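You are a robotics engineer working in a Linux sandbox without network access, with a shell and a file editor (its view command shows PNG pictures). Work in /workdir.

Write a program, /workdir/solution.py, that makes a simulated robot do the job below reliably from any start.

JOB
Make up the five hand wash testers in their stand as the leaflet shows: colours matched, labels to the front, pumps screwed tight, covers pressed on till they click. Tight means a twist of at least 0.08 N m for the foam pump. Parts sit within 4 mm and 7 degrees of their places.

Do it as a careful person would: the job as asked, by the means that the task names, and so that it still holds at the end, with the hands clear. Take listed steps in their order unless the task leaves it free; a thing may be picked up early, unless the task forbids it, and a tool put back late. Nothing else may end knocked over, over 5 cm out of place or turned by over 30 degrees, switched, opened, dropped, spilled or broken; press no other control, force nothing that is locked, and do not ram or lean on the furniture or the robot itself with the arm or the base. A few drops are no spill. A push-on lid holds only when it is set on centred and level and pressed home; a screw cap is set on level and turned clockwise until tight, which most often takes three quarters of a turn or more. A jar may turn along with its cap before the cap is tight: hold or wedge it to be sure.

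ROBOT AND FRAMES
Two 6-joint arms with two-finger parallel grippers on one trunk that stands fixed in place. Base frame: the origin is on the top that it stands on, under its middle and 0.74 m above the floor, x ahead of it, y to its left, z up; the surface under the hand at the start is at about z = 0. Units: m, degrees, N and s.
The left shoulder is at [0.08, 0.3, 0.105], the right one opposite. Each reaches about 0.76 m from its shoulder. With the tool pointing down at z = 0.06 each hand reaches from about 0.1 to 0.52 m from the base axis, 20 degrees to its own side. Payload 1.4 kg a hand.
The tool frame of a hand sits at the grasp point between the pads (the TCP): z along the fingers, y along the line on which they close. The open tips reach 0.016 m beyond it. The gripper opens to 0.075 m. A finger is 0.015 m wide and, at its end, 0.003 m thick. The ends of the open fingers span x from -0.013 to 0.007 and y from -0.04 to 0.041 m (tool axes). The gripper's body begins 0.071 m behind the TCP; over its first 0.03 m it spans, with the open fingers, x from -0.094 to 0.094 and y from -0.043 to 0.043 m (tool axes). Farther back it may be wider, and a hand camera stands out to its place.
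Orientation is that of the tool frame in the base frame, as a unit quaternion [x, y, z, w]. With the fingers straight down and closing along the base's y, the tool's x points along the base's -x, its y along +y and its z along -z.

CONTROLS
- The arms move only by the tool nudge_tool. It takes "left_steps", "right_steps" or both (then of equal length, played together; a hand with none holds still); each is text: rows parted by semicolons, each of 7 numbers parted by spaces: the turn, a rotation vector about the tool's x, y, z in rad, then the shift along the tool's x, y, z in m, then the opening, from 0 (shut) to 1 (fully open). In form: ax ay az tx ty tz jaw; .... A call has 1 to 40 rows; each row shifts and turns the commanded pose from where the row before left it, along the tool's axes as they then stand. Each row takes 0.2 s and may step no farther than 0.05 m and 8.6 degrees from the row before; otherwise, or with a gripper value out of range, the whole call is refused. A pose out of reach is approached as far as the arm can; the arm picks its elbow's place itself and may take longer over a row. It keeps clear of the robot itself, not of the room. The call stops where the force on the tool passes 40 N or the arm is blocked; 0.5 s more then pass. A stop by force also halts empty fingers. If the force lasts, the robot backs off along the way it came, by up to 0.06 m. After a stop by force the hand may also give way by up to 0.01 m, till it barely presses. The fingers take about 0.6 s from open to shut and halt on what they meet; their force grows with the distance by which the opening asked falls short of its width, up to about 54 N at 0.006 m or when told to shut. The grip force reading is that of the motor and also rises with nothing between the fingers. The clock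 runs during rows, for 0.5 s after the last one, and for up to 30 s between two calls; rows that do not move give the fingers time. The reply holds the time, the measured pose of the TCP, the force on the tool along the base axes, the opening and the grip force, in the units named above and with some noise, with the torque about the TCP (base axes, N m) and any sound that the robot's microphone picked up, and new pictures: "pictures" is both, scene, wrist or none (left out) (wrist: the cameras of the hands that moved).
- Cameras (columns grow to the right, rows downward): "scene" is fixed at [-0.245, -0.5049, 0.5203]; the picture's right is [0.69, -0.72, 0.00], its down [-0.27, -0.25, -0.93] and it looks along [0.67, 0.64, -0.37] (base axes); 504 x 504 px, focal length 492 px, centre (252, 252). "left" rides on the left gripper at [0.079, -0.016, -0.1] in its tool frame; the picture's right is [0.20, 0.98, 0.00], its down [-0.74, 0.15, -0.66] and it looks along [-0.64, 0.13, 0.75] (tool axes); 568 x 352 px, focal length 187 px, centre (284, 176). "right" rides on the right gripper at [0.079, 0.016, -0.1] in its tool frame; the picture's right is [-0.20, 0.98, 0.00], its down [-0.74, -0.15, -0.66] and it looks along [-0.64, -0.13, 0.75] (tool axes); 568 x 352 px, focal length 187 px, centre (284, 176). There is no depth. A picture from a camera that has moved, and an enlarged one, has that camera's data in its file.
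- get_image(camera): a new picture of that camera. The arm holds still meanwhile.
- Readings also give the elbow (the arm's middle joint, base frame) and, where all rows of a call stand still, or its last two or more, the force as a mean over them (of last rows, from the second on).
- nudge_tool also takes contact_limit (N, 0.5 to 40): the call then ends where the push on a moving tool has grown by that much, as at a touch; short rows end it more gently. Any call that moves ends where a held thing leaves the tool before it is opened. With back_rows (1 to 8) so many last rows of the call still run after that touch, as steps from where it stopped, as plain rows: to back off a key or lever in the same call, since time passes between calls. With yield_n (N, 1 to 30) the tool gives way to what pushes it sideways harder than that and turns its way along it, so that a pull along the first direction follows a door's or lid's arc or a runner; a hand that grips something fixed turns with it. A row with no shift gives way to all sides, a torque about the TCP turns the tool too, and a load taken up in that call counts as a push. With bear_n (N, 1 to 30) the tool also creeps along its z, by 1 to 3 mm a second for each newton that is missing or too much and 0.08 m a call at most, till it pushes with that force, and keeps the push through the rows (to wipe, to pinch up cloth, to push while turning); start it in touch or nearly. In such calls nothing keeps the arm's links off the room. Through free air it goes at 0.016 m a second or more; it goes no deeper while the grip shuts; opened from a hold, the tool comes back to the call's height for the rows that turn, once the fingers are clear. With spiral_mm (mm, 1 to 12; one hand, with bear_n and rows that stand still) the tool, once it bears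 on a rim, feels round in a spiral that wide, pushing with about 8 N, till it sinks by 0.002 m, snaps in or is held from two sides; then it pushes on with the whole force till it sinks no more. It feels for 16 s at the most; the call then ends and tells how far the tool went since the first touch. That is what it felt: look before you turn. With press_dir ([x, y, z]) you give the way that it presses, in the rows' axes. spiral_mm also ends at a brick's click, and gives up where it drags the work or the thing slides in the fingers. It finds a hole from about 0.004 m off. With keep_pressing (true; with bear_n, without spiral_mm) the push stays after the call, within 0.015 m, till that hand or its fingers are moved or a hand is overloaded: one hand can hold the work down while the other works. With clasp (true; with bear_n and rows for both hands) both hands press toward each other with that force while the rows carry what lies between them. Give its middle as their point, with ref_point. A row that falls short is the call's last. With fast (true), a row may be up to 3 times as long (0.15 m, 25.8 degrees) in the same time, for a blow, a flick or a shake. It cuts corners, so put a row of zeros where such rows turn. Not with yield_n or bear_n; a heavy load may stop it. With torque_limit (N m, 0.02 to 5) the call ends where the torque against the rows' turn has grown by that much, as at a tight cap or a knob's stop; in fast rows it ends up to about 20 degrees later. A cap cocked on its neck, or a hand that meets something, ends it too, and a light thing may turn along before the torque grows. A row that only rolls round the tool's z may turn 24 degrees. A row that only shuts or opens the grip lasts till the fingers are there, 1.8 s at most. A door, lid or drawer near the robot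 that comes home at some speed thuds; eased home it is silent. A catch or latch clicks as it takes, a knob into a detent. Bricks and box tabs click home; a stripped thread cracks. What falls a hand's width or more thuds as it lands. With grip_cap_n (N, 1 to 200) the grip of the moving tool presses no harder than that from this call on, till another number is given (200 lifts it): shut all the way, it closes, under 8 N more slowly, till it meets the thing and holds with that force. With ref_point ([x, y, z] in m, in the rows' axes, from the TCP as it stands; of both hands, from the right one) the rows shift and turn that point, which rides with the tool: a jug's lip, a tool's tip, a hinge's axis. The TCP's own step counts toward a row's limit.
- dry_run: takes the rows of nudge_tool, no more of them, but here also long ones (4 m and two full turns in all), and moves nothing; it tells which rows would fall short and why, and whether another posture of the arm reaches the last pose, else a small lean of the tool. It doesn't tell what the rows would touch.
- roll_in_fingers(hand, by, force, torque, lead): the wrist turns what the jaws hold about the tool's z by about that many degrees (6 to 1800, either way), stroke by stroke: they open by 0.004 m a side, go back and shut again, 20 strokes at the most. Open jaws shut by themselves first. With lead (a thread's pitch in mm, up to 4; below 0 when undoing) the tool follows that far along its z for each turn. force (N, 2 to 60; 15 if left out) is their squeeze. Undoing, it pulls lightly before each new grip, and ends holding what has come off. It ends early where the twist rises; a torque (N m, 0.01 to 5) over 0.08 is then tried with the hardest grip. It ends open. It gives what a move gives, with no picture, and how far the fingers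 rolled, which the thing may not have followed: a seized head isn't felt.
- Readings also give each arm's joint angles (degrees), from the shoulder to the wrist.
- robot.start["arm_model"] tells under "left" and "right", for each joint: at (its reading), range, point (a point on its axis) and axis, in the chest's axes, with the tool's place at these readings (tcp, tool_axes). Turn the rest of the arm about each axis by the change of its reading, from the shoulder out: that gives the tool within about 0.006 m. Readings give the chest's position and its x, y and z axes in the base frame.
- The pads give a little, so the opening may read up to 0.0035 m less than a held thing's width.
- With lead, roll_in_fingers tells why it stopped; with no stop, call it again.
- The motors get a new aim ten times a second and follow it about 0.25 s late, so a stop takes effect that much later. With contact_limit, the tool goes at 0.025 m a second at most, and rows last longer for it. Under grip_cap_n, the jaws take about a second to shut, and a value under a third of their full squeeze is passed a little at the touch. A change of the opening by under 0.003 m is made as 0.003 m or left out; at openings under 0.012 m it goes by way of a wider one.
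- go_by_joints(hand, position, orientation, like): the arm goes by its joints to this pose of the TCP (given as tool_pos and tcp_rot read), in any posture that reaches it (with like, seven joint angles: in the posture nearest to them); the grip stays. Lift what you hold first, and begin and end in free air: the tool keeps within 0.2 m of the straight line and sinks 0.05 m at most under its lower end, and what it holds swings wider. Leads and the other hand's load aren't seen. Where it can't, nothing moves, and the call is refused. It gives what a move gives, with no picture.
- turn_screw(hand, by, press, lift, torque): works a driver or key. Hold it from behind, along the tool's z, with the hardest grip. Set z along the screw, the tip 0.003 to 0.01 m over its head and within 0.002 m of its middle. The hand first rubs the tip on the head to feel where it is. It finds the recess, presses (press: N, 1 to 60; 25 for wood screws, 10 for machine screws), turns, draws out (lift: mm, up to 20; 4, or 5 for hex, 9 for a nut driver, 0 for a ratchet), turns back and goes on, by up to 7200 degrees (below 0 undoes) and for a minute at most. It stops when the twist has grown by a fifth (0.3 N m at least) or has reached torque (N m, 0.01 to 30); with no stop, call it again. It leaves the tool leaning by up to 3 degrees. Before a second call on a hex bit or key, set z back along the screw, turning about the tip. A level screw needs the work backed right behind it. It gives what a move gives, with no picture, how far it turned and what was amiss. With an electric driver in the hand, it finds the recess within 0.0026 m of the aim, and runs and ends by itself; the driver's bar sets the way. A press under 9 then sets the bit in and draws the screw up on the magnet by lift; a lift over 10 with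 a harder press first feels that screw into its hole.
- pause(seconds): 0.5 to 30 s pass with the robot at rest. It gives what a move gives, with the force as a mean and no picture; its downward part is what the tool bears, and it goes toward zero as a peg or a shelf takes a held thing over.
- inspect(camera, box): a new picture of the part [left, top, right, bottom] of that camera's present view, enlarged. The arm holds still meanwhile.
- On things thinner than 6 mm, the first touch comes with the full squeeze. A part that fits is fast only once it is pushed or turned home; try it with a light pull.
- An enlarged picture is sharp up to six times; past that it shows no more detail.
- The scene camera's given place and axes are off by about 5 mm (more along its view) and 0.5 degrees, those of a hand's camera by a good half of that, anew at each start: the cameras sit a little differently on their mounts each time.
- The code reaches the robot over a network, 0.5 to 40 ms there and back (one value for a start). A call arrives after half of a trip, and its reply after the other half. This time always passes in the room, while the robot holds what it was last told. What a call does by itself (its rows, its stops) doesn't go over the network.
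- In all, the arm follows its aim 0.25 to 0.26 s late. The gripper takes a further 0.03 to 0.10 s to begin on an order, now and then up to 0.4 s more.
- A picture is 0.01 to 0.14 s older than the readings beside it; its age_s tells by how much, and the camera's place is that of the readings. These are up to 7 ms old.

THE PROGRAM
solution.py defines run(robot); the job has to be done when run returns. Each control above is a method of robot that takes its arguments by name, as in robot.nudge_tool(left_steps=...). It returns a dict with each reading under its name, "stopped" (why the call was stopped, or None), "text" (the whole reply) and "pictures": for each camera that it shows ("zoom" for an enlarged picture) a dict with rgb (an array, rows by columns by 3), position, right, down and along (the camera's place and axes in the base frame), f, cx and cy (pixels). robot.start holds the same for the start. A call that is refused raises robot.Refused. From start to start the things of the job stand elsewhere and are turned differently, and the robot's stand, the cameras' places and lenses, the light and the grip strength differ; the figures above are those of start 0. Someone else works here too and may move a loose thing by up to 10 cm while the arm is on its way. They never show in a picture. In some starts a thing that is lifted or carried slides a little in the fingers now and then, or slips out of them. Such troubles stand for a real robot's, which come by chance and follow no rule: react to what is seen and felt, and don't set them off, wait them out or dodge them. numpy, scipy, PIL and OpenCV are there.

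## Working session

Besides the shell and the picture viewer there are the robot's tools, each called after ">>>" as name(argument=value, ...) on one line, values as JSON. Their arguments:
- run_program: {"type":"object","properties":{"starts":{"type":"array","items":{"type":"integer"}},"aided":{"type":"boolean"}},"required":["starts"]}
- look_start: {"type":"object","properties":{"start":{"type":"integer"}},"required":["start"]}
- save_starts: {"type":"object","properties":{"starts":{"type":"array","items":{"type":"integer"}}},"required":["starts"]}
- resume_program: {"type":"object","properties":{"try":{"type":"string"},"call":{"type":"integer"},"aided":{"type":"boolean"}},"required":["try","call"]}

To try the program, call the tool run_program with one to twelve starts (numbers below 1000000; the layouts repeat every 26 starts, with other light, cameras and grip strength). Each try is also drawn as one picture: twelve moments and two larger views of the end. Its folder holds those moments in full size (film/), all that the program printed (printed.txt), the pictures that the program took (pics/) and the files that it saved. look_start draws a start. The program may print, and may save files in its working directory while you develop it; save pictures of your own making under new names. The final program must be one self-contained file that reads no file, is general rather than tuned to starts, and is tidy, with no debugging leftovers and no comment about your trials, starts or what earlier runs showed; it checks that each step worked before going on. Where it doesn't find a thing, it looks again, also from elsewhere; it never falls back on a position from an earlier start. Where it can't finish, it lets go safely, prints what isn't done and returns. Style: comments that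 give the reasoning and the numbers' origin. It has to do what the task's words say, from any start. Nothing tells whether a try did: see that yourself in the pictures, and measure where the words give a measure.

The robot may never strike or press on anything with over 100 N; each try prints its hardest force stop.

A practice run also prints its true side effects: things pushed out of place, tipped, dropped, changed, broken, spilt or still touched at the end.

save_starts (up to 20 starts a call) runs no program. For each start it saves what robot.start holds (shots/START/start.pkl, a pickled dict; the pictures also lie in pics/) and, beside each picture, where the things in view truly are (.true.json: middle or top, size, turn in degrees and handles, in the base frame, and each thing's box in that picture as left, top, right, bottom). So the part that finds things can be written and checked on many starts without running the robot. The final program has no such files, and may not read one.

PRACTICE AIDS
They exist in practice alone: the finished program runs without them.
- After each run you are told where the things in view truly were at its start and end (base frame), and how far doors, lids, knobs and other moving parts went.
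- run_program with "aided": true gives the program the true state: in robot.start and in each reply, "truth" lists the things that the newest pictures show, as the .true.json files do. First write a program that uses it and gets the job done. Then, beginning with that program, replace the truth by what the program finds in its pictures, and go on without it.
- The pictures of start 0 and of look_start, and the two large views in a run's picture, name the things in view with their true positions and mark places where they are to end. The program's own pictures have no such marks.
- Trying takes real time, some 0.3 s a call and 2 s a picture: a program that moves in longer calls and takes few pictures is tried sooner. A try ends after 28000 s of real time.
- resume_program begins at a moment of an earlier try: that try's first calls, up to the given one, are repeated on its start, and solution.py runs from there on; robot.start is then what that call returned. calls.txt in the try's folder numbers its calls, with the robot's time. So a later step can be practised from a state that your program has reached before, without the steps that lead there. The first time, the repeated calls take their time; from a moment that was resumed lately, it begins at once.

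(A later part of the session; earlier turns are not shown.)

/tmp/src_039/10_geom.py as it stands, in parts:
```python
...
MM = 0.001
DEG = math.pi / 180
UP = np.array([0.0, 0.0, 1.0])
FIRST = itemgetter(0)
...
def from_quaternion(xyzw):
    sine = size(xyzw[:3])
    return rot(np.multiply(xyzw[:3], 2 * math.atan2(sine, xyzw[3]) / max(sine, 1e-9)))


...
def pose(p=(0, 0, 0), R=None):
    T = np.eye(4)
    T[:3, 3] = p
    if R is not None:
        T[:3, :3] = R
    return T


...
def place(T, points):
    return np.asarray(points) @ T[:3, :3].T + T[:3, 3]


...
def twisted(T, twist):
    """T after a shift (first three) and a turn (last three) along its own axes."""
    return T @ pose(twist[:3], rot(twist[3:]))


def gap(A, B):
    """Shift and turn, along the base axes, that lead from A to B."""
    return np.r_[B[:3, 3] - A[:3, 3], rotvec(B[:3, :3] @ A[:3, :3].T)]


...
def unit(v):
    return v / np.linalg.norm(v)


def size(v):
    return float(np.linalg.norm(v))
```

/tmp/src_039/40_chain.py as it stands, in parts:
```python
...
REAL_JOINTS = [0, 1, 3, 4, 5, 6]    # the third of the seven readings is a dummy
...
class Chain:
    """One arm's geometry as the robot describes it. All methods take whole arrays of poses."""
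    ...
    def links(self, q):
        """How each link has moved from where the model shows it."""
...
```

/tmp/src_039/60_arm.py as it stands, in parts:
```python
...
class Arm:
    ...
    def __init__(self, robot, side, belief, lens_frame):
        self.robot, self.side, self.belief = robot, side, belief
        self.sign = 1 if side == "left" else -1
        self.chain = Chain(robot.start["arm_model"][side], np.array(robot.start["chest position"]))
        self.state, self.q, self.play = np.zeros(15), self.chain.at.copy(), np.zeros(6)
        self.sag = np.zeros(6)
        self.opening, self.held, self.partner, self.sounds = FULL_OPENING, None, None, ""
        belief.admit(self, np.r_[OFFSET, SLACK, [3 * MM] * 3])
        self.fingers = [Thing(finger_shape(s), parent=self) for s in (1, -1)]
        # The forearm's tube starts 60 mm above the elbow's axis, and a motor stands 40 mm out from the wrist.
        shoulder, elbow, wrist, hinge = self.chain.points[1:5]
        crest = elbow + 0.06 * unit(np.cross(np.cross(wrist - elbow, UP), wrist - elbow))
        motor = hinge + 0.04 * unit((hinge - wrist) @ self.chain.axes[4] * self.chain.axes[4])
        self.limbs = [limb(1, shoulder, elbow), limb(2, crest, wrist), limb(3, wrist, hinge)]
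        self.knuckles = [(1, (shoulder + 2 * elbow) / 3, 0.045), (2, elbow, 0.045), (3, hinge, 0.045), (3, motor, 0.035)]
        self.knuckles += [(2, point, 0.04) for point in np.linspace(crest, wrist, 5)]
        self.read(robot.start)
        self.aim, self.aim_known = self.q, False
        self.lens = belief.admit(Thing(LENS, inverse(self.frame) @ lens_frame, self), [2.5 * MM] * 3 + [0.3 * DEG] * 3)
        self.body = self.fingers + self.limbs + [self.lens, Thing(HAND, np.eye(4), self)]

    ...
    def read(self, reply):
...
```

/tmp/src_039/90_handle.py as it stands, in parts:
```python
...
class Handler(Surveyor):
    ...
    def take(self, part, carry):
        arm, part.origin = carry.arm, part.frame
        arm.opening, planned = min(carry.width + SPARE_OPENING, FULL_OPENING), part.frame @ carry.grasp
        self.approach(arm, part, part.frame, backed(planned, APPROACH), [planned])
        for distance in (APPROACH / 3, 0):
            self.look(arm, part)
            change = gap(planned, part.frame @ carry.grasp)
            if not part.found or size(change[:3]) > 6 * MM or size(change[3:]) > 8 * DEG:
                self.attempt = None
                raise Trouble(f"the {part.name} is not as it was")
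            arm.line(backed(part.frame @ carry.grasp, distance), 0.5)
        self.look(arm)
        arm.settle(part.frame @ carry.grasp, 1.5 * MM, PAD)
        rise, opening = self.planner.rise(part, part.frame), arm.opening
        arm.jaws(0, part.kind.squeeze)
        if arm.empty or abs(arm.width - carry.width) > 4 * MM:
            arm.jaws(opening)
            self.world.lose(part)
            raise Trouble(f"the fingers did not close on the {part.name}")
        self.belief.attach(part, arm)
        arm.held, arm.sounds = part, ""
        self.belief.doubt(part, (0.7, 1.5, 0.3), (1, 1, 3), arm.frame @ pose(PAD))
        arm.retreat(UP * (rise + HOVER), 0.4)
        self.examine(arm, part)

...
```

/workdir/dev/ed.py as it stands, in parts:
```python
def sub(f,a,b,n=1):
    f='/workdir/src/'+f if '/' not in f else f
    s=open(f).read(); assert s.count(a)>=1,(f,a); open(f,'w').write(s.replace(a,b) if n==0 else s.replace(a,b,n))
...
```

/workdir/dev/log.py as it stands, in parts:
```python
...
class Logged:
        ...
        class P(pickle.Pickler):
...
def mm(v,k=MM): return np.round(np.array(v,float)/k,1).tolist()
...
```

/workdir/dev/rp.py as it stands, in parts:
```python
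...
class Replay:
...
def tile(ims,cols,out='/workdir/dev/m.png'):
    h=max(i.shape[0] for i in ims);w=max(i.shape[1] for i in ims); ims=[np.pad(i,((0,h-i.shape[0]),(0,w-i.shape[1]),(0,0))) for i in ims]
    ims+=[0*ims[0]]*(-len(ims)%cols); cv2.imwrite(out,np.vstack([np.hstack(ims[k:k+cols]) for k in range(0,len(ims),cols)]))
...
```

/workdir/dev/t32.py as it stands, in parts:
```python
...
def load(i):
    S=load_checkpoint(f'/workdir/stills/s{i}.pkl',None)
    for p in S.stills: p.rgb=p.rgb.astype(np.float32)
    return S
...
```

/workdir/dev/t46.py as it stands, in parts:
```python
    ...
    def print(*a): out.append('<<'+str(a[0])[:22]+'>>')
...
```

```bash
cd /workdir && cat > dev/t47.py <<'EOF'
# blocked calls of runs: joint path, where it stopped
exec(open('/workdir/dev/rp.py').read())
for d in sys.argv[1:]:
    start,calls,_=pickle.load(open(f'/workdir/runs/{d}/log.pkl','rb')); last=start
    for k,(n,kw,r) in enumerate(calls):
        if isinstance(r,str) or 'left_joint angles' not in r: continue
        if r.get('stopped') and 'blocked' in r['stopped']:
            s='left' if 'left_steps' in kw else 'right'; rows=np.array([x.split() for x in kw[s+'_steps'].split(';')],float); m=int(r['stopped'].split('row ')[1].split()[0])
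            T=pose(last[s+'_tool_pos'],from_quaternion(last[s+'_tcp_rot'])); P=[T]
            for x in rows: P.append(twisted(P[-1],np.r_[x[3:6],x[:3]]))
            g=gap(pose(r[s+'_tool_pos'],from_quaternion(r[s+'_tcp_rot'])),P[m])
            f=lambda v,k=1:np.round(np.array(v)*k).astype(int)
            print(d[-3:],k+1,f'row {m}/{len(rows)}','out' if 'outside' in r['stopped'] else '   ','q0',f(last[s+'_joint angles'])[REAL_JOINTS],'q',f(r[s+'_joint angles'])[REAL_JOINTS],'p',f(r[s+'_tool_pos'],1000),'elb',f(r[s+'_elbow'],1000),'lag',f(g[:3],1000),round(size(g[3:])/DEG),'F',f(r[s+'_contact_force']),'dt %.1f'%(r['time']-last['time']))
        last=r
EOF
python3 dev/t47.py 039_start124 039_start125 039_start128 039_start123 037_start104 032_start61 | sed -E 's/ +/ /g; s/\[ /[/g'; grep -h SURVEY runs/039_start12[3458]/trace.txt
```

```text
124 1354 row 9/10 out q0 [40 8 83 76 72 -48] q [21 -48 113 64 57 -21] p [186 167 266] elb [-104 364 281] lag [-9 0 1] 3 F [0 0 -1] dt 3.4
125 440 row 6/9 q0 [44 -20 106 36 76 -6] q [30 -37 110 52 65 -14] p [238 128 276] elb [-61 370 315] lag [-58 44 -12] 2 F [-1 0 0] dt 2.2
125 1548 row 10/12 out q0 [43 4 63 54 102 10] q [23 -44 109 63 62 -16] p [207 165 280] elb [-89 363 297] lag [-29 6 -19] 4 F [0 -1 -2] dt 5.2
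125 1770 row 8/10 out q0 [57 8 81 71 88 -7] q [27 -40 109 66 62 -18] p [201 155 262] elb [-72 367 309] lag [-19 16 5] 9 F [0 0 0] dt 2.7
128 798 row 6/7 out q0 [10 -30 110 54 50 -34] q [22 -50 116 63 59 -24] p [191 172 258] elb [-108 369 276] lag [-6 2 -3] 1 F [0 0 -1] dt 2.4
128 1436 row 13/17 q0 [63 14 76 77 118 55] q [30 -36 93 73 71 -11] p [201 162 318] elb [-55 367 320] lag [-15 10 -28] 13 F [0 0 -1] dt 3.9
128 1577 row 9/11 q0 [40 6 84 80 75 -54] q [24 -46 111 66 60 -26] p [194 170 267] elb [-94 368 290] lag [-6 1 -7] 4 F [-1 -1 -2] dt 3.1
123 1168 row 9/12 q0 [41 -7 89 79 31 -66] q [27 -38 101 72 52 -30] p [178 144 297] elb [-69 365 312] lag [1 25 -33] 15 F [-2 -4 -2] dt 2.9
123 2389 row 10/10 out q0 [27 -15 130 15 50 -26] q [21 -48 116 63 59 -19] p [192 170 249] elb [-104 363 283] lag [-16 -1 16] 6 F [0 -3 1] dt 3.7
123 2678 row 2/10 q0 [19 -52 115 65 55 -23] q [20 -50 113 66 56 -22] p [180 174 270] elb [-112 362 274] lag [7 -25 45] 11 F [0 1 2] dt 3.3
123 2681 row 2/10 q0 [20 -50 113 66 56 -22] q [20 -49 111 66 58 -21] p [182 174 276] elb [-109 361 278] lag [7 -31 45] 11 F [-1 -1 -1] dt 0.9
104 139 row 16/18 out q0 [17 20 81 72 73 -62] q [-28 24 74 81 90 -16] p [353 471 130] elb [172 360 346] lag [-3 18 -46] 4 F [0 0 0] dt 3.9
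104 216 row 3/7 q0 [-31 18 108 52 80 102] q [-32 18 106 56 80 102] p [394 420 39] elb [146 353 356] lag [-3 7 42] 2 F [-1 -1 1] dt 1.0
104 218 row 4/7 q0 [-31 18 106 56 80 102] q [-32 16 102 63 80 101] p [387 416 64] elb [141 350 358] lag [0 13 42] 3 F [1 0 0] dt 1.3
104 225 row 9/21 q0 [-32 16 92 80 80 99] q [-31 19 87 82 84 55] p [346 406 115] elb [151 354 355] lag [-2 7 -19] 11 F [1 0 1] dt 2.7
t61 1244 row 6/8 out q0 [39 -33 112 84 76 -33] q [42 -34 114 79 85 -3] p [162 193 186] elb [-34 385 324] lag [-7 -10 -1] 1 F [4 3 1] dt 1.9
t61 1248 row 5/8 out q0 [42 -34 114 79 85 -3] q [46 -32 114 80 92 18] p [158 186 184] elb [-24 388 328] lag [-7 -8 3] 12 F [1 0 2] dt 1.4
   42s c31 SURVEY [] wall 450.2 cpu 31
   42s c31 SURVEY [] wall 448.2 cpu 44
   42s c31 SURVEY [] wall 446.9 cpu 36
   42s c31 SURVEY [] wall 447.3 cpu 35
```

```bash
cd /workdir && cat > dev/t48.py <<'EOF'
# pictures of a run that show a point
exec(open('/workdir/dev/rp.py').read())
X=np.array(eval(sys.argv[1])); found=[]
for d in sys.argv[2:]:
    R=Replay('runs/'+d)
    for k,(n,kw,r) in enumerate(R.calls):
        if n=='get_image':
            for c,p in r['pictures'].items():
                v=X-p['position']; z=v@p['along']; u=np.array([v@p['right'],v@p['down']])/z*p['f']
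                if z>.05 and abs(u[0])<p['cx']-25 and -p['cy']+15<u[1]<(60 if abs(u[0])<170 else 150): found.append((size(u/(1.6,1)),R.files[k+1][c],u+(p['cx'],p['cy']),c))
print(len(found)); found.sort(key=FIRST); ims=[]
for _,f,u,c in found[:max(1,len(found)//2):max(1,len(found)//8)][:4]:
    im=(255*(cv2.imread(f)/255)**.7).astype(np.uint8); cv2.circle(im,tuple(u.astype(int)),6,(0,0,255),1); ims.append(im); print(f)
if ims: tile(ims,2)
EOF
python3 dev/t48.py "(-.12,.42,.33)" 039_start124 039_start125 039_start128 039_start123 039_start121 039_start129
```

```text
82
runs/039_start124/pics/1270_right.png
runs/039_start121/pics/444_right.png
runs/039_start128/pics/1315_right.png
runs/039_start125/pics/1626_right.png
```

View /workdir/dev/m.png

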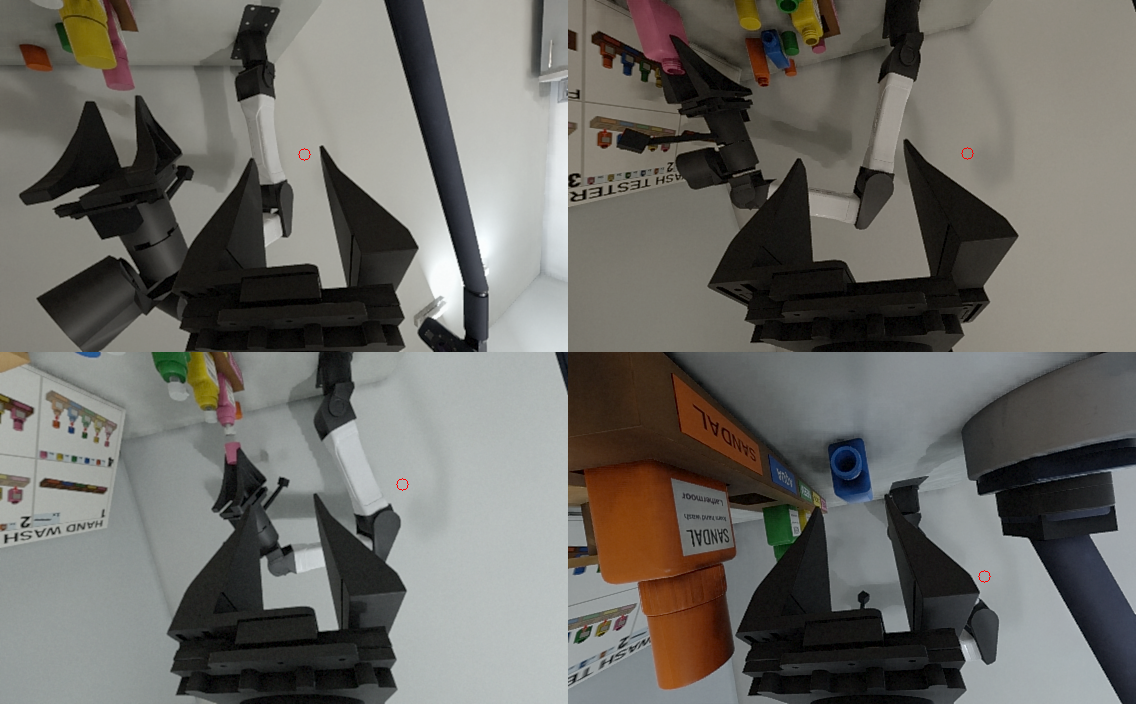

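```bash
cd /workdir && cat > dev/t49.py <<'EOF'
exec(open('/workdir/dev/rp.py').read())
rows=[]
for d in sorted(glob.glob('runs/03[269]*')):
    t=open(d+'/trace.txt').read()
    if 'wall' not in t: continue
    wall=float(t.split('wall ')[1].split()[0]); start,calls,_=pickle.load(open(d+'/log.pkl','rb'))
    ch=Chain(start['arm_model']['left'],np.array(start['chest position'])); sh,el,wr,hi=ch.points[1:5]; crest=el+.06*unit(np.cross(np.cross(wr-el,UP),wr-el))
    for k,(n,kw,r) in enumerate(calls):
        if isinstance(r,str) or 'left_steps' not in kw or n!='nudge_tool': continue
        q=np.radians(r['left_joint angles'])[REAL_JOINTS]; L=ch.links(q)[2]; c=place(L,crest)/MM
        b=bool(r.get('stopped') and 'blocked' in r['stopped'])
        if c[0]<20 and (b or c[1]>355): rows.append((d[5:8]+d.split('start')[1],round(wall),b,*np.round(c).astype(int),*np.round(np.array(r['left_elbow'])/MM).astype(int),*np.round(np.degrees(q[:3])).astype(int)))
seen=set()
for r in sorted(rows,key=lambda r:(r[1]>480,r[3])):
    key=(r[1]>480,r[2],r[3]//12,r[4]//6)
    if key not in seen: seen.add(key); print(r[0],r[1],'BLOCK' if r[2] else '     ','crest',*r[3:6],'elb',*r[6:9],'q',*r[9:])
EOF
python3 dev/t49.py | head -60
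```

```text
03682 447       crest -155 355 319 elb -118 346 273 q 14 -51 115
039121 447       crest -155 362 317 elb -117 351 272 q 16 -51 114
039123 450       crest -153 375 314 elb -117 362 269 q 19 -52 115
039123 450 BLOCK crest -150 375 319 elb -112 362 274 q 20 -50 113
039125 447       crest -149 371 321 elb -112 359 275 q 19 -50 114
039128 447       crest -147 382 319 elb -112 368 272 q 22 -51 116
03258 446       crest -143 365 328 elb -108 354 281 q 18 -48 114
039128 447 BLOCK crest -142 382 323 elb -108 369 276 q 22 -50 116
039123 450 BLOCK crest -136 376 331 elb -104 363 283 q 21 -48 116
039128 447 BLOCK crest -128 383 337 elb -94 368 290 q 24 -46 111
039125 447 BLOCK crest -124 377 344 elb -89 363 297 q 23 -44 109
03688 450       crest -119 371 347 elb -73 353 313 q 22 -38 86
039125 447       crest -116 357 352 elb -69 342 318 q 18 -36 84
039123 450       crest -115 372 349 elb -70 353 315 q 22 -37 86
039123 450 BLOCK crest -104 383 357 elb -69 365 312 q 27 -38 101
039121 447       crest -99 365 363 elb -78 357 308 q 22 -40 121
039121 447       crest -98 367 364 elb -76 357 309 q 23 -40 121
039128 447 BLOCK crest -93 389 362 elb -55 367 320 q 30 -36 93
039123 450       crest -88 377 369 elb -61 363 317 q 28 -36 110
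039121 447       crest -87 363 371 elb -70 357 313 q 23 -38 125
039121 447       crest -84 362 372 elb -70 356 314 q 23 -38 127
03688 450       crest -83 376 372 elb -57 363 320 q 28 -35 110
03258 446       crest -81 370 374 elb -62 361 318 q 26 -36 119
03266 447       crest -78 392 368 elb -60 380 312 q 34 -38 120
039126 448       crest -72 368 380 elb -52 358 325 q 27 -34 115
03681 449       crest -69 392 374 elb -49 378 320 q 36 -36 115
039124 448       crest -69 378 378 elb -32 355 336 q 31 -29 87
039125 447       crest -69 373 380 elb -31 352 337 q 30 -28 86
03258 446       crest -67 365 382 elb -55 359 323 q 27 -34 125
03266 447       crest -67 389 373 elb -54 380 315 q 35 -37 126
03258 446       crest -60 364 386 elb -23 345 343 q 28 -26 85
03261 449       crest -57 384 383 elb -39 371 327 q 36 -33 116
03261 449       crest -56 395 380 elb -36 379 326 q 39 -33 112
03681 449       crest -56 359 392 elb -37 349 335 q 27 -29 112
03261 449 BLOCK crest -53 401 379 elb -34 385 324 q 42 -34 114
03261 449       crest -53 401 379 elb -34 385 324 q 42 -34 114
03258 446       crest -48 362 394 elb -30 352 338 q 30 -28 112
03261 449       crest -48 397 383 elb -31 381 328 q 42 -32 113
03261 449       crest -41 393 383 elb -33 386 324 q 43 -34 128
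03261 449       crest -41 402 383 elb -28 388 326 q 45 -33 118
039126 448       crest -41 358 399 elb -22 347 343 q 30 -26 109
03261 449 BLOCK crest -40 404 383 elb -24 388 328 q 46 -32 114
03681 449       crest -36 370 398 elb -19 357 342 q 36 -26 108
03681 449       crest -31 365 398 elb -24 359 339 q 35 -28 123
039126 448       crest -25 393 394 elb -10 376 339 q 48 -28 110
039126 448       crest -23 377 398 elb -15 369 339 q 43 -28 120
03266 447       crest -22 355 406 elb -5 344 350 q 34 -22 106
039126 448       crest -21 385 395 elb -15 378 336 q 46 -29 124
039123 450       crest -18 369 404 elb 5 349 352 q 42 -21 94
03258 446       crest -17 382 400 elb -2 366 345 q 47 -25 107
039125 447       crest -14 365 406 elb 9 345 354 q 41 -20 93
03680 448       crest -12 355 409 elb 2 345 352 q 38 -21 108
039126 448       crest -9 378 404 elb 4 362 348 q 48 -23 107
03266 447       crest -6 387 397 elb 19 353 354 q 53 -19 78
039125 447       crest -5 362 410 elb 8 350 353 q 44 -20 107
03681 449       crest 0 380 405 elb 8 370 346 q 53 -24 115
039124 448       crest 0 389 395 elb -2 391 335 q 56 -30 136
03266 447       crest 3 357 411 elb 6 353 351 q 45 -21 120
03681 449       crest 3 377 406 elb 10 367 348 q 53 -23 115
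039126 448       crest 12 388 403 elb 16 381 344 q 61 -25 121
```

```bash
cd /workdir && python3 - <<'EOF'
exec(open('dev/ed.py').read())
sub('60_arm.py','''        self.knuckles += [(2, point, 0.04) for point in np.linspace(crest, wrist, 5)]
''','''        self.knuckles += [(2, point, 0.04) for point in [*np.linspace(crest, wrist, 5), elbow + (0, self.sign * 0.05, 0)]]
''')
sub('60_arm.py','''        # The forearm's tube starts 60 mm above the elbow's axis, and a motor stands 40 mm out from the wrist.
''','''        # The forearm's tube starts 60 mm above the elbow's axis, and a motor stands 40 mm out from the wrist.
        # Sideways, the elbow needs 90 mm.
''')
sub('90_handle.py','''        arm.held, arm.sounds = part, ""
''','''        arm.held, arm.sounds, part.found = part, "", True
''')
EOF
python3 dev/calls.py runs/039_start124 right 1251 1258 | grep nudge; python3 dev/calls.py runs/039_start124 right 1440 1451 | grep nudge; echo;  python3 dev/calls.py runs/039_start121 left 1108 1121 | grep nudge; echo; python3 dev/calls.py runs/039_start128 right 508 514 | grep nudge
```

```text
1252 nudge 1702.1 [  7.2 -34.8 109.6  54.8  45.2 -34.3] [ 274.2 -172.6  282.6] F [-0.2 -1.  -1.1]  
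1255 nudge 1706.2 [52.7 51.1 37.2 82.3 96.5 50.7] [339.8  91.2  93.4] F [-4.8 -6.3 -2.2] 17 rows sum [30.51 37.58 62.33] [-33.94 106.13 314.94] 
1257 nudge 1708.3 [52.  51.2 48.3 72.5 96.7 50.4] [346.8  89.8  44.4] F [-1.3 -0.8 -1.6] 6 rows sum [-0.04 -0.3   0.44] [-1.68 -3.68 39.13] 
1442 nudge 1884.9 [52.  54.  31.5 84.2 96.2 52.1] [349.   96.3  95.1] F [2.3 2.2 1.6] 11 rows sum [ 4.23  9.23 15.69] [-62.42 164.18 129.78] 
1444 nudge 1887.0 [51.3 50.7 48.  73.9 96.2 51.5] [347.6  84.2  49.7] F [2.9 4.7 1.5] 6 rows sum [ 0.23 -0.08 -0.  ] [ 2.04 -4.78 37.27] 
1446 nudge 1888.7 [51.7 50.5 51.8 69.6 96.4 51.5] [347.2  88.7  35.2] F [-1.5 -2.8 -1.6] 4 rows sum [-0.39 -0.33 -0.35] [ 3.28  3.06 18.7 ] 
1448 nudge 1890.4 [51.7 50.5 51.9 69.  96.4 51.6] [348.2  90.6  34.4] F [-4.1 -5.  -1.9] 4 rows sum [-0.03 -0.13  0.09] [-0.95  0.32  0.96] 
1449 nudge 1891.8 [51.7 50.6 52.2 68.8 96.4 51.6] [348.1  89.6  31.9] F [-2.9 -5.  -1.8] 4 rows sum [-0.02 -0.01  0.02] [-0.04  0.14 -0.02] 
1450 nudge 1893.2 [51.7 50.6 50.8 69.2 96.5 51.6] [351.2  93.3  39.1] F [1.8 1.5 0.9] 4 rows sum [-0.19 -0.17  0.06] [-1.09  0.57 -1.25] 

1110 nudge 1472.0 [  2.9  -2.7 126.7  46.5  88.8   2. ] [300.  282.8  37.5] F [-1.4  0.5  5.5] 5 rows sum [-0.04 -0.13  0.32] [-0.38  0.86 19.8 ] 
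1112 nudge 1473.6 [  2.9  -2.7 126.7  46.5  88.8   2.4] [299.9 282.5  37.2] F [-1.6  0.4  8.1] 4 rows sum [-0.21  0.14 -0.58] [0.63 0.48 3.23] 
1113 nudge 1474.9 [  2.8  -2.7 126.8  46.4  88.8   2.7] [299.8 282.7  37.1] F [-1.6 -0.3 12.3] 4 rows sum [-0.16  0.14 -0.1 ] [0.68 0.46 3.06] 
1114 nudge 1476.9 [  2.9  -7.  118.8  59.2  89.    2.6] [291.2 283.5  87.8] F [0.  0.1 0.6] 7 rows sum [0.25 0.15 0.15] [ -0.83  -1.06 -67.09] 
1116 nudge 1482.1 [  2.4  -3.5 118.1  67.   99.2  92.1] [305.1 272.8  76.3] F [1.1 0.3 0.2] 16 rows sum [-12.92   0.78 -89.19] [ -1.25 -24.68  10.14] 
1120 nudge 1484.3 [  0.8  -4.6 123.   60.7  98.3  89.8] [306.4 277.4  59.6] F [-3.2 -0.9 14. ] 5 rows sum [0.01 0.04 0.38] [-1.07  1.54 37.27] 

510 nudge 592.8 [  35.4   -4.8  151.4    4.9  120.6 -106.6] [ 364.4 -231.9   30.6] F [0.9 1.6 1.4] 5 rows sum [-0.01  0.64  0.05] [-0.57  0.77 19.35] 
512 nudge 594.4 [  35.9   -4.8  151.4    5.2  121.4 -105.9] [ 363.2 -232.3   31.6] F [ 1.3  0.1 -1.8] 4 rows sum [-0.06  0.04  0.12] [-1.74  0.54 -0.81] 
513 nudge 595.8 [  35.8   -4.8  151.4    5.1  121.4 -105.8] [ 363.1 -232.5   31.5] F [ 1.4  0.8 -0.2] 4 rows sum [-0.02 -0.41 -0.03] [-1.7   0.89  0.34] 
```

```bash
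cd /workdir && wc -l src/*.py && ls runs | tail -30
```

```text
   126 src/10_geom.py
   194 src/20_shapes.py
   189 src/30_picture.py
    81 src/40_chain.py
   186 src/50_belief.py
   249 src/60_arm.py
   173 src/70_search.py
   291 src/75_world.py
   308 src/80_plan.py
   189 src/85_survey.py
   115 src/90_handle.py
   177 src/95_job.py
  2278 total
032_start61
032_start64
032_start65
032_start66
033_start57
034_start57
035_start53
036_start79
036_start80
036_start81
036_start82
036_start85
036_start86
036_start88
036_start89
036_start91
036_start93
037_start104
037_start107
037_start114
037_start116
038_start120
039_start121
039_start123
039_start124
039_start125
039_start126
039_start127
039_start128
039_start129
```

```bash
cd /workdir && cat src/60_arm.py
```

```text
# ---------------------------------------------------------------- an arm

# Measured on the arms, shoulder to wrist: the joints' springs (N m / rad), how far friction leaves each
# short of its aim, and the play between its motor, which is read, and its link.
STIFFNESS = np.array([80.0, 80.0, 80.0, 10.0, 10.0, 10.0])
DEADBAND = np.array([0.4, 0.68, 0.62, 0.66, 0.55, 0.5]) * DEG
PLAY = np.array([0.15, 0.05, 0.04, 0.04, 0.12, 0.09]) * DEG
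# How far the readings are off for good, and how far that wanders with the posture.
OFFSET = np.array([0.8, 0.8, 0.8, 3.5, 3.5, 3.5]) * DEG
SLACK = np.array([0.1, 0.1, 0.1, 0.18, 0.18, 0.18]) * DEG
ROW_SHIFT, ROW_TURN = 0.033, 7.2 * DEG    # a row may take 0.05 m and 8.6 degrees; the rest is for the lead


class Stopped(Trouble):
    """The robot ended a move early."""


def limb(link, a, b):
    """A rod from a to b, 45 mm in radius, that moves with one of the arm's links."""
    rod = Thing(Shape([turned(None, (-40, 45), (size(b - a) / MM + 40, 45))]))
    rod.link, rod.home = link, pose(a, rot(unit(np.cross(UP, b - a)) * math.acos(unit(b - a)[2])))
    return rod


class Arm:
    """One arm. The poses it is given and tells are true ones, as far as the filter knows them.

    Its state in the filter: six joint offsets, six slacks that fade as it moves, and a shift.
    """

    def __init__(self, robot, side, belief, lens_frame):
        self.robot, self.side, self.belief = robot, side, belief
        self.sign = 1 if side == "left" else -1
        self.chain = Chain(robot.start["arm_model"][side], np.array(robot.start["chest position"]))
        self.state, self.q, self.play = np.zeros(15), self.chain.at.copy(), np.zeros(6)
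        self.sag = np.zeros(6)
        self.opening, self.held, self.partner, self.sounds = FULL_OPENING, None, None, ""
        belief.admit(self, np.r_[OFFSET, SLACK, [3 * MM] * 3])
        self.fingers = [Thing(finger_shape(s), parent=self) for s in (1, -1)]
        # The forearm's tube starts 60 mm above the elbow's axis, and a motor stands 40 mm out from the wrist.
        # Sideways, the elbow needs 90 mm.
        shoulder, elbow, wrist, hinge = self.chain.points[1:5]
        crest = elbow + 0.06 * unit(np.cross(np.cross(wrist - elbow, UP), wrist - elbow))
        motor = hinge + 0.04 * unit((hinge - wrist) @ self.chain.axes[4] * self.chain.axes[4])
        self.limbs = [limb(1, shoulder, elbow), limb(2, crest, wrist), limb(3, wrist, hinge)]
        self.knuckles = [(1, (shoulder + 2 * elbow) / 3, 0.045), (2, elbow, 0.045), (3, hinge, 0.045), (3, motor, 0.035)]
        self.knuckles += [(2, point, 0.04) for point in [*np.linspace(crest, wrist, 5), elbow + (0, self.sign * 0.05, 0)]]
        self.read(robot.start)
        self.aim, self.aim_known = self.q, False
        self.lens = belief.admit(Thing(LENS, inverse(self.frame) @ lens_frame, self), [2.5 * MM] * 3 + [0.3 * DEG] * 3)
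        self.body = self.fingers + self.limbs + [self.lens, Thing(HAND, np.eye(4), self)]

    # ---- where it is

    def adjust(self, state, step):
        self.state = state + step
        self.offsets = self.state[:6] + self.state[6:12]
        self.angles = self.q + self.offsets - PLAY * self.play
        # Whatever the offsets, the hand starts within millimetres of where it is read.
        at_start = self.chain.forward(self.chain.at + self.state[:6])[:3, 3]
        self.shift = self.state[12:] + self.chain.home[:3, 3] - at_start
        self.frame, self.rates = shifted(self.chain.forward(self.angles), self.shift), None

    def motion(self, n):
        if self.rates is None:
            screws = self.chain.screws(self.angles, -self.shift)
            at_start = self.chain.screws(self.chain.at + self.state[:6], self.chain.home[:3, 3])
            self.rates = np.hstack([screws - np.eye(6, 3) @ at_start[:3], screws, np.eye(6, 3)])
        M = np.zeros((6, n))
        M[:, self.slot] = self.rates
        return M

    def read(self, reply):
        self.reply = reply
        # The angles come rounded to 0.1 degrees; the pose, good to 0.1 mm, sharpens them.
        q = np.radians(self.reading("joint angles"))[REAL_JOINTS]
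        told = pose(self.reading("tool_pos"), from_quaternion(self.reading("tcp_rot")))
        weight = 1 / np.array([0.1 * MM] * 3 + [0.06 * DEG] * 3)
        J = self.chain.screws(q, told[:3, 3]) * weight[:, None]
        q += np.linalg.solve(J.T @ J + np.eye(6) / (0.04 * DEG) ** 2, J.T @ (weight * gap(self.chain.forward(q), told)))
        turn, self.q = q - self.q, q
        self.play = np.clip(self.play + turn / (0.25 * DEG), -1, 1)
        keep = 0.98 * np.exp(-np.abs(turn).sum() / (40 * DEG) - np.minimum(np.abs(turn) / (3 * DEG), 0.1))
        slack, P = np.arange(6, 12) + self.slot.start, self.belief.P
        P[slack, :] *= keep[:, None]
        P[:, slack] *= keep
        P[slack, slack] += SLACK ** 2 * (1 - keep ** 2)
        P[slack - 6, slack - 6] += (SLACK / 4) ** 2 * (1 - keep ** 2)
        self.adjust(self.state * np.r_[np.ones(6), keep, np.ones(3)], 0)
        self.width = self.reading("width")
        for finger, side in zip(self.fingers, (1, -1)):
            finger.state = pose((0, side * self.width / 2, 0))
        links = self.chain.links(self.angles)
        for rod in self.limbs:
            rod.state = shifted(links[rod.link] @ rod.home, self.shift)

    def heed(self, reply):
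        """Takes in a reply for both arms: one at rest still creeps, by some 2 mm in two minutes."""
        self.read(reply)
        self.partner.read(reply)

    def reading(self, name):
        return self.reply[f"{self.side}_{name}"]

    def solve(self, T):
        """The readings at which the hand truly has these poses."""
        return self.chain.solve(shifted(T, -self.shift)) - self.offsets

    def forward(self, q):
        return shifted(self.chain.forward(q + self.offsets), self.shift)

    def balls(self, q, opening):
        """Balls that fill hand and arm, for an array of readings and openings: (poses, balls, 4)."""
        hand = hand_balls(np.broadcast_to(opening, len(q)))
        hand[:, -1, :3] += self.lens.state[:3, 3]
        links = shifted(self.chain.links(q + self.offsets), self.shift)
        arm = [carried(links[:, link], np.r_[point, radius][None]) for link, point, radius in self.knuckles]
        return np.concatenate([carried(links[:, 5] @ self.chain.home, hand)] + arm, 1)

    def per_newton(self, q, point):
        """How far each joint's spring is wound up when the hand presses straight down on a point with 1 N."""
        return -self.chain.screws(q + self.offsets, point - self.shift)[2] / STIFFNESS

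    # ---- how it moves

    def steps(self, start, end):
        """Joint aims that lead from start to end, each within one row's reach of the last."""
        step = gap(*self.chain.forward(np.array([start, end])))
        if size(step[:3]) < 0.048 and size(step[3:]) < 8.4 * DEG:
            return [end]
        return self.steps(start, (start + end) / 2) + self.steps((start + end) / 2, end)

    def as_text(self, aims):
        """The robot's rows for going from the first of the joint aims through the others."""
        poses = self.chain.forward(np.array(aims))
        rows = [(*rotvec(D[:3, :3]), *D[:3, 3], self.opening / FULL_OPENING) for D in np.linalg.inv(poses[:-1]) @ poses[1:]]
        return {f"{self.side}_steps": "; ".join(" ".join(f"{v:.6f}" for v in row) for row in rows)}

    def send(self, aims, **options):
        """Plays one row for each set of joint aims, or several where one would be too long."""
        path = [self.aim]
        for aim in aims:
            path += self.steps(path[-1], aim)
        for first in range(0, len(path) - 1, 40):
            stretch = path[first:first + 41]
            self.heed(self.robot.nudge_tool(**self.as_text(stretch), pictures="none", **options))
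            self.aim, stopped = stretch[-1], self.reply["stopped"]
            self.sounds += "".join(line for line in self.reply["text"].splitlines() if line.startswith("heard"))
            if stopped:
                self.aim, self.aim_known = self.q, False
                raise Stopped(f"the {self.side} arm stopped: {stopped}")
            if self.held and self.empty:
                raise Trouble(f"the {self.held.name} has slipped out")

    def rehearse(self, path):
        """Asks the robot whether it would follow a path: if it swerves round itself, it may hit other things."""
        self.learn_aim()
        rows = self.rows(np.vstack([self.q, path]), 1.0)[1:]
        rows = rows[::-1][::math.ceil(len(rows) / 40)][::-1]
        if "every row is in reach" not in self.robot.dry_run(**self.as_text([self.aim, *rows]))["text"]:
            raise Trouble(f"the {self.side} arm would come too near the robot itself")

    @property
    def empty(self):
        """Whether the fingers are nearer together than the thinnest hold, a pump's tube, lets them come."""
        return self.width < 1.6 * MM

    def learn_aim(self):
        """Rows count from the last aim, which is not told. A move by joints to where it is sets it."""
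        if not self.aim_known:
            here, T = self.q, self.chain.forward(self.q)
            try:
                self.heed(self.robot.go_by_joints(hand=self.side, position=T[:3, 3].tolist(),
                                                  orientation=to_quaternion(T[:3, :3]).tolist()))
                self.aim, self.aim_known = here, True
            except self.robot.Refused:
                self.aim = here

    def rows(self, path, pace):
        """A path through joint readings, cut into rows of even speed."""
        fine = np.vstack([np.linspace(a, b, 8, endpoint=False) for a, b in zip(path, path[1:])] + [path[-1]])
        poses = self.chain.forward(fine)
        shift = np.linalg.norm(np.diff(poses[:, :3, 3], axis=0), axis=1) / ROW_SHIFT
        turn = np.linalg.norm(np.diff(poses[:, :3, :3], axis=0), axis=(1, 2)) / math.sqrt(2) / ROW_TURN
        run = np.r_[0, np.cumsum(np.maximum(shift, turn))] / pace
        marks = np.linspace(0, run[-1], math.ceil(run[-1] + 1e-6) + 1)
        return np.array([np.interp(marks, run, joint) for joint in fine.T]).T

    def follow(self, path, pace=1.0, free=True, **options):
        """Runs along joint readings, each aim leading by the joint's deadband, and rests without strain.

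        What the joints then miss by in free air is partly the arm's weight, and is allowed for next time.
        """
        if self.chain.room(np.array(path)).min() < min(self.chain.room(self.q), 0) - 1 * DEG:
            raise Trouble(f"a pose is out of the {self.side} arm's reach")
        self.learn_aim()
        rows = self.rows(np.vstack([self.q, path]), pace)
        aims = rows[1:] + np.clip(np.diff(rows, axis=0) / (0.1 * DEG), -1, 1) * DEADBAND
        aims = np.vstack([aims, aims[-1], aims[-1], rows[-1]]) + self.sag
        self.send(np.clip(aims, self.chain.low, self.chain.high), **options)
        # In free air the hand comes to rest within 8 mm of its aim.
        miss = size(gap(*self.chain.forward(np.array([self.q, rows[-1]])))[:3])
        if np.abs(rows[-1] - self.q).max() > 8 * DEG or (free and miss > 11 * MM):
            self.aim, self.aim_known = self.q, False
            raise Stopped(f"the {self.side} arm was held up")
        if free:
            ran = np.abs(rows[-1] - rows[max(len(rows) - 4, 0)]) > 0.3 * DEG
            self.sag = np.clip(self.sag + 0.3 * ran * (rows[-1] - self.q), -1.5 * DEG, 1.5 * DEG)

    def line(self, goal, pace=1.0, free=True):
        """Goes straight to a pose."""
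        step = gap(self.frame, goal)
        shares = np.linspace(0, 1, 2 + int(size(step[:3]) / (10 * MM) + size(step[3:]) / (4 * DEG)))[1:]
        path = self.solve(np.array([moved(self.frame, step * share) for share in shares]))
        # A motor has to cross its play before the link follows.
        way = np.clip((path[-1] + self.offsets - self.angles) / (0.1 * DEG), -1, 1)
        self.follow(path + PLAY * np.where(np.abs(way) == 1, way, self.play), pace, free)

    def eased(self, T, room=3 * DEG):
        """The readings for a pose, leant outward as little as the wrist's range demands; None if that fails."""
        outward = unit((T[:3, 3] - self.chain.points[0]) * (1, 1, 0))
        q = self.solve(np.array([moved(T, np.r_[0, 0, 0, np.cross(outward, UP) * a * DEG]) for a in range(0, 61, 2)]))
        q[:, 5] = np.clip(q[:, 5], self.chain.low[5] + room, self.chain.high[5] - room)
        good = self.chain.room(q) > 0.99 * room
        return q[good.argmax()] if good.any() else None

    def retreat(self, step, pace=0.5):
        """Shifts the hand out of a tight spot, as far and as straight as the arm allows."""
        path = [self.eased(shifted(self.frame, step * share), 0.5 * DEG) for share in np.linspace(0, 1, 7)[1:]]
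        self.follow([self.q] + [q for q in path if q is not None], pace, free=False)

    def back_off(self, distance):
        self.retreat(-distance * self.frame[:3, 2])

    def settle(self, goal, tolerance, point=(0, 0, 0)):
        """Corrects until a point (tool frame) is within the tolerance of where the goal puts it."""
        for attempt in range(6):
            miss = size(place(goal, point) - place(self.frame, point)) + 0.02 * size(gap(self.frame, goal)[3:])
            if miss < tolerance:
                break
            if attempt > 1 and miss > tolerance + 3 * MM:
                raise Trouble(f"something is in the {self.side} hand's way")
            if attempt < 5:
                self.line(goal)

    def jaws(self, opening, force=None):
        """Opens or shuts at rest; the fingers need about a second."""
        self.opening = opening
        self.send(np.tile(self.aim, (5, 1)), **({"grip_cap_n": force} if force else {}))
```

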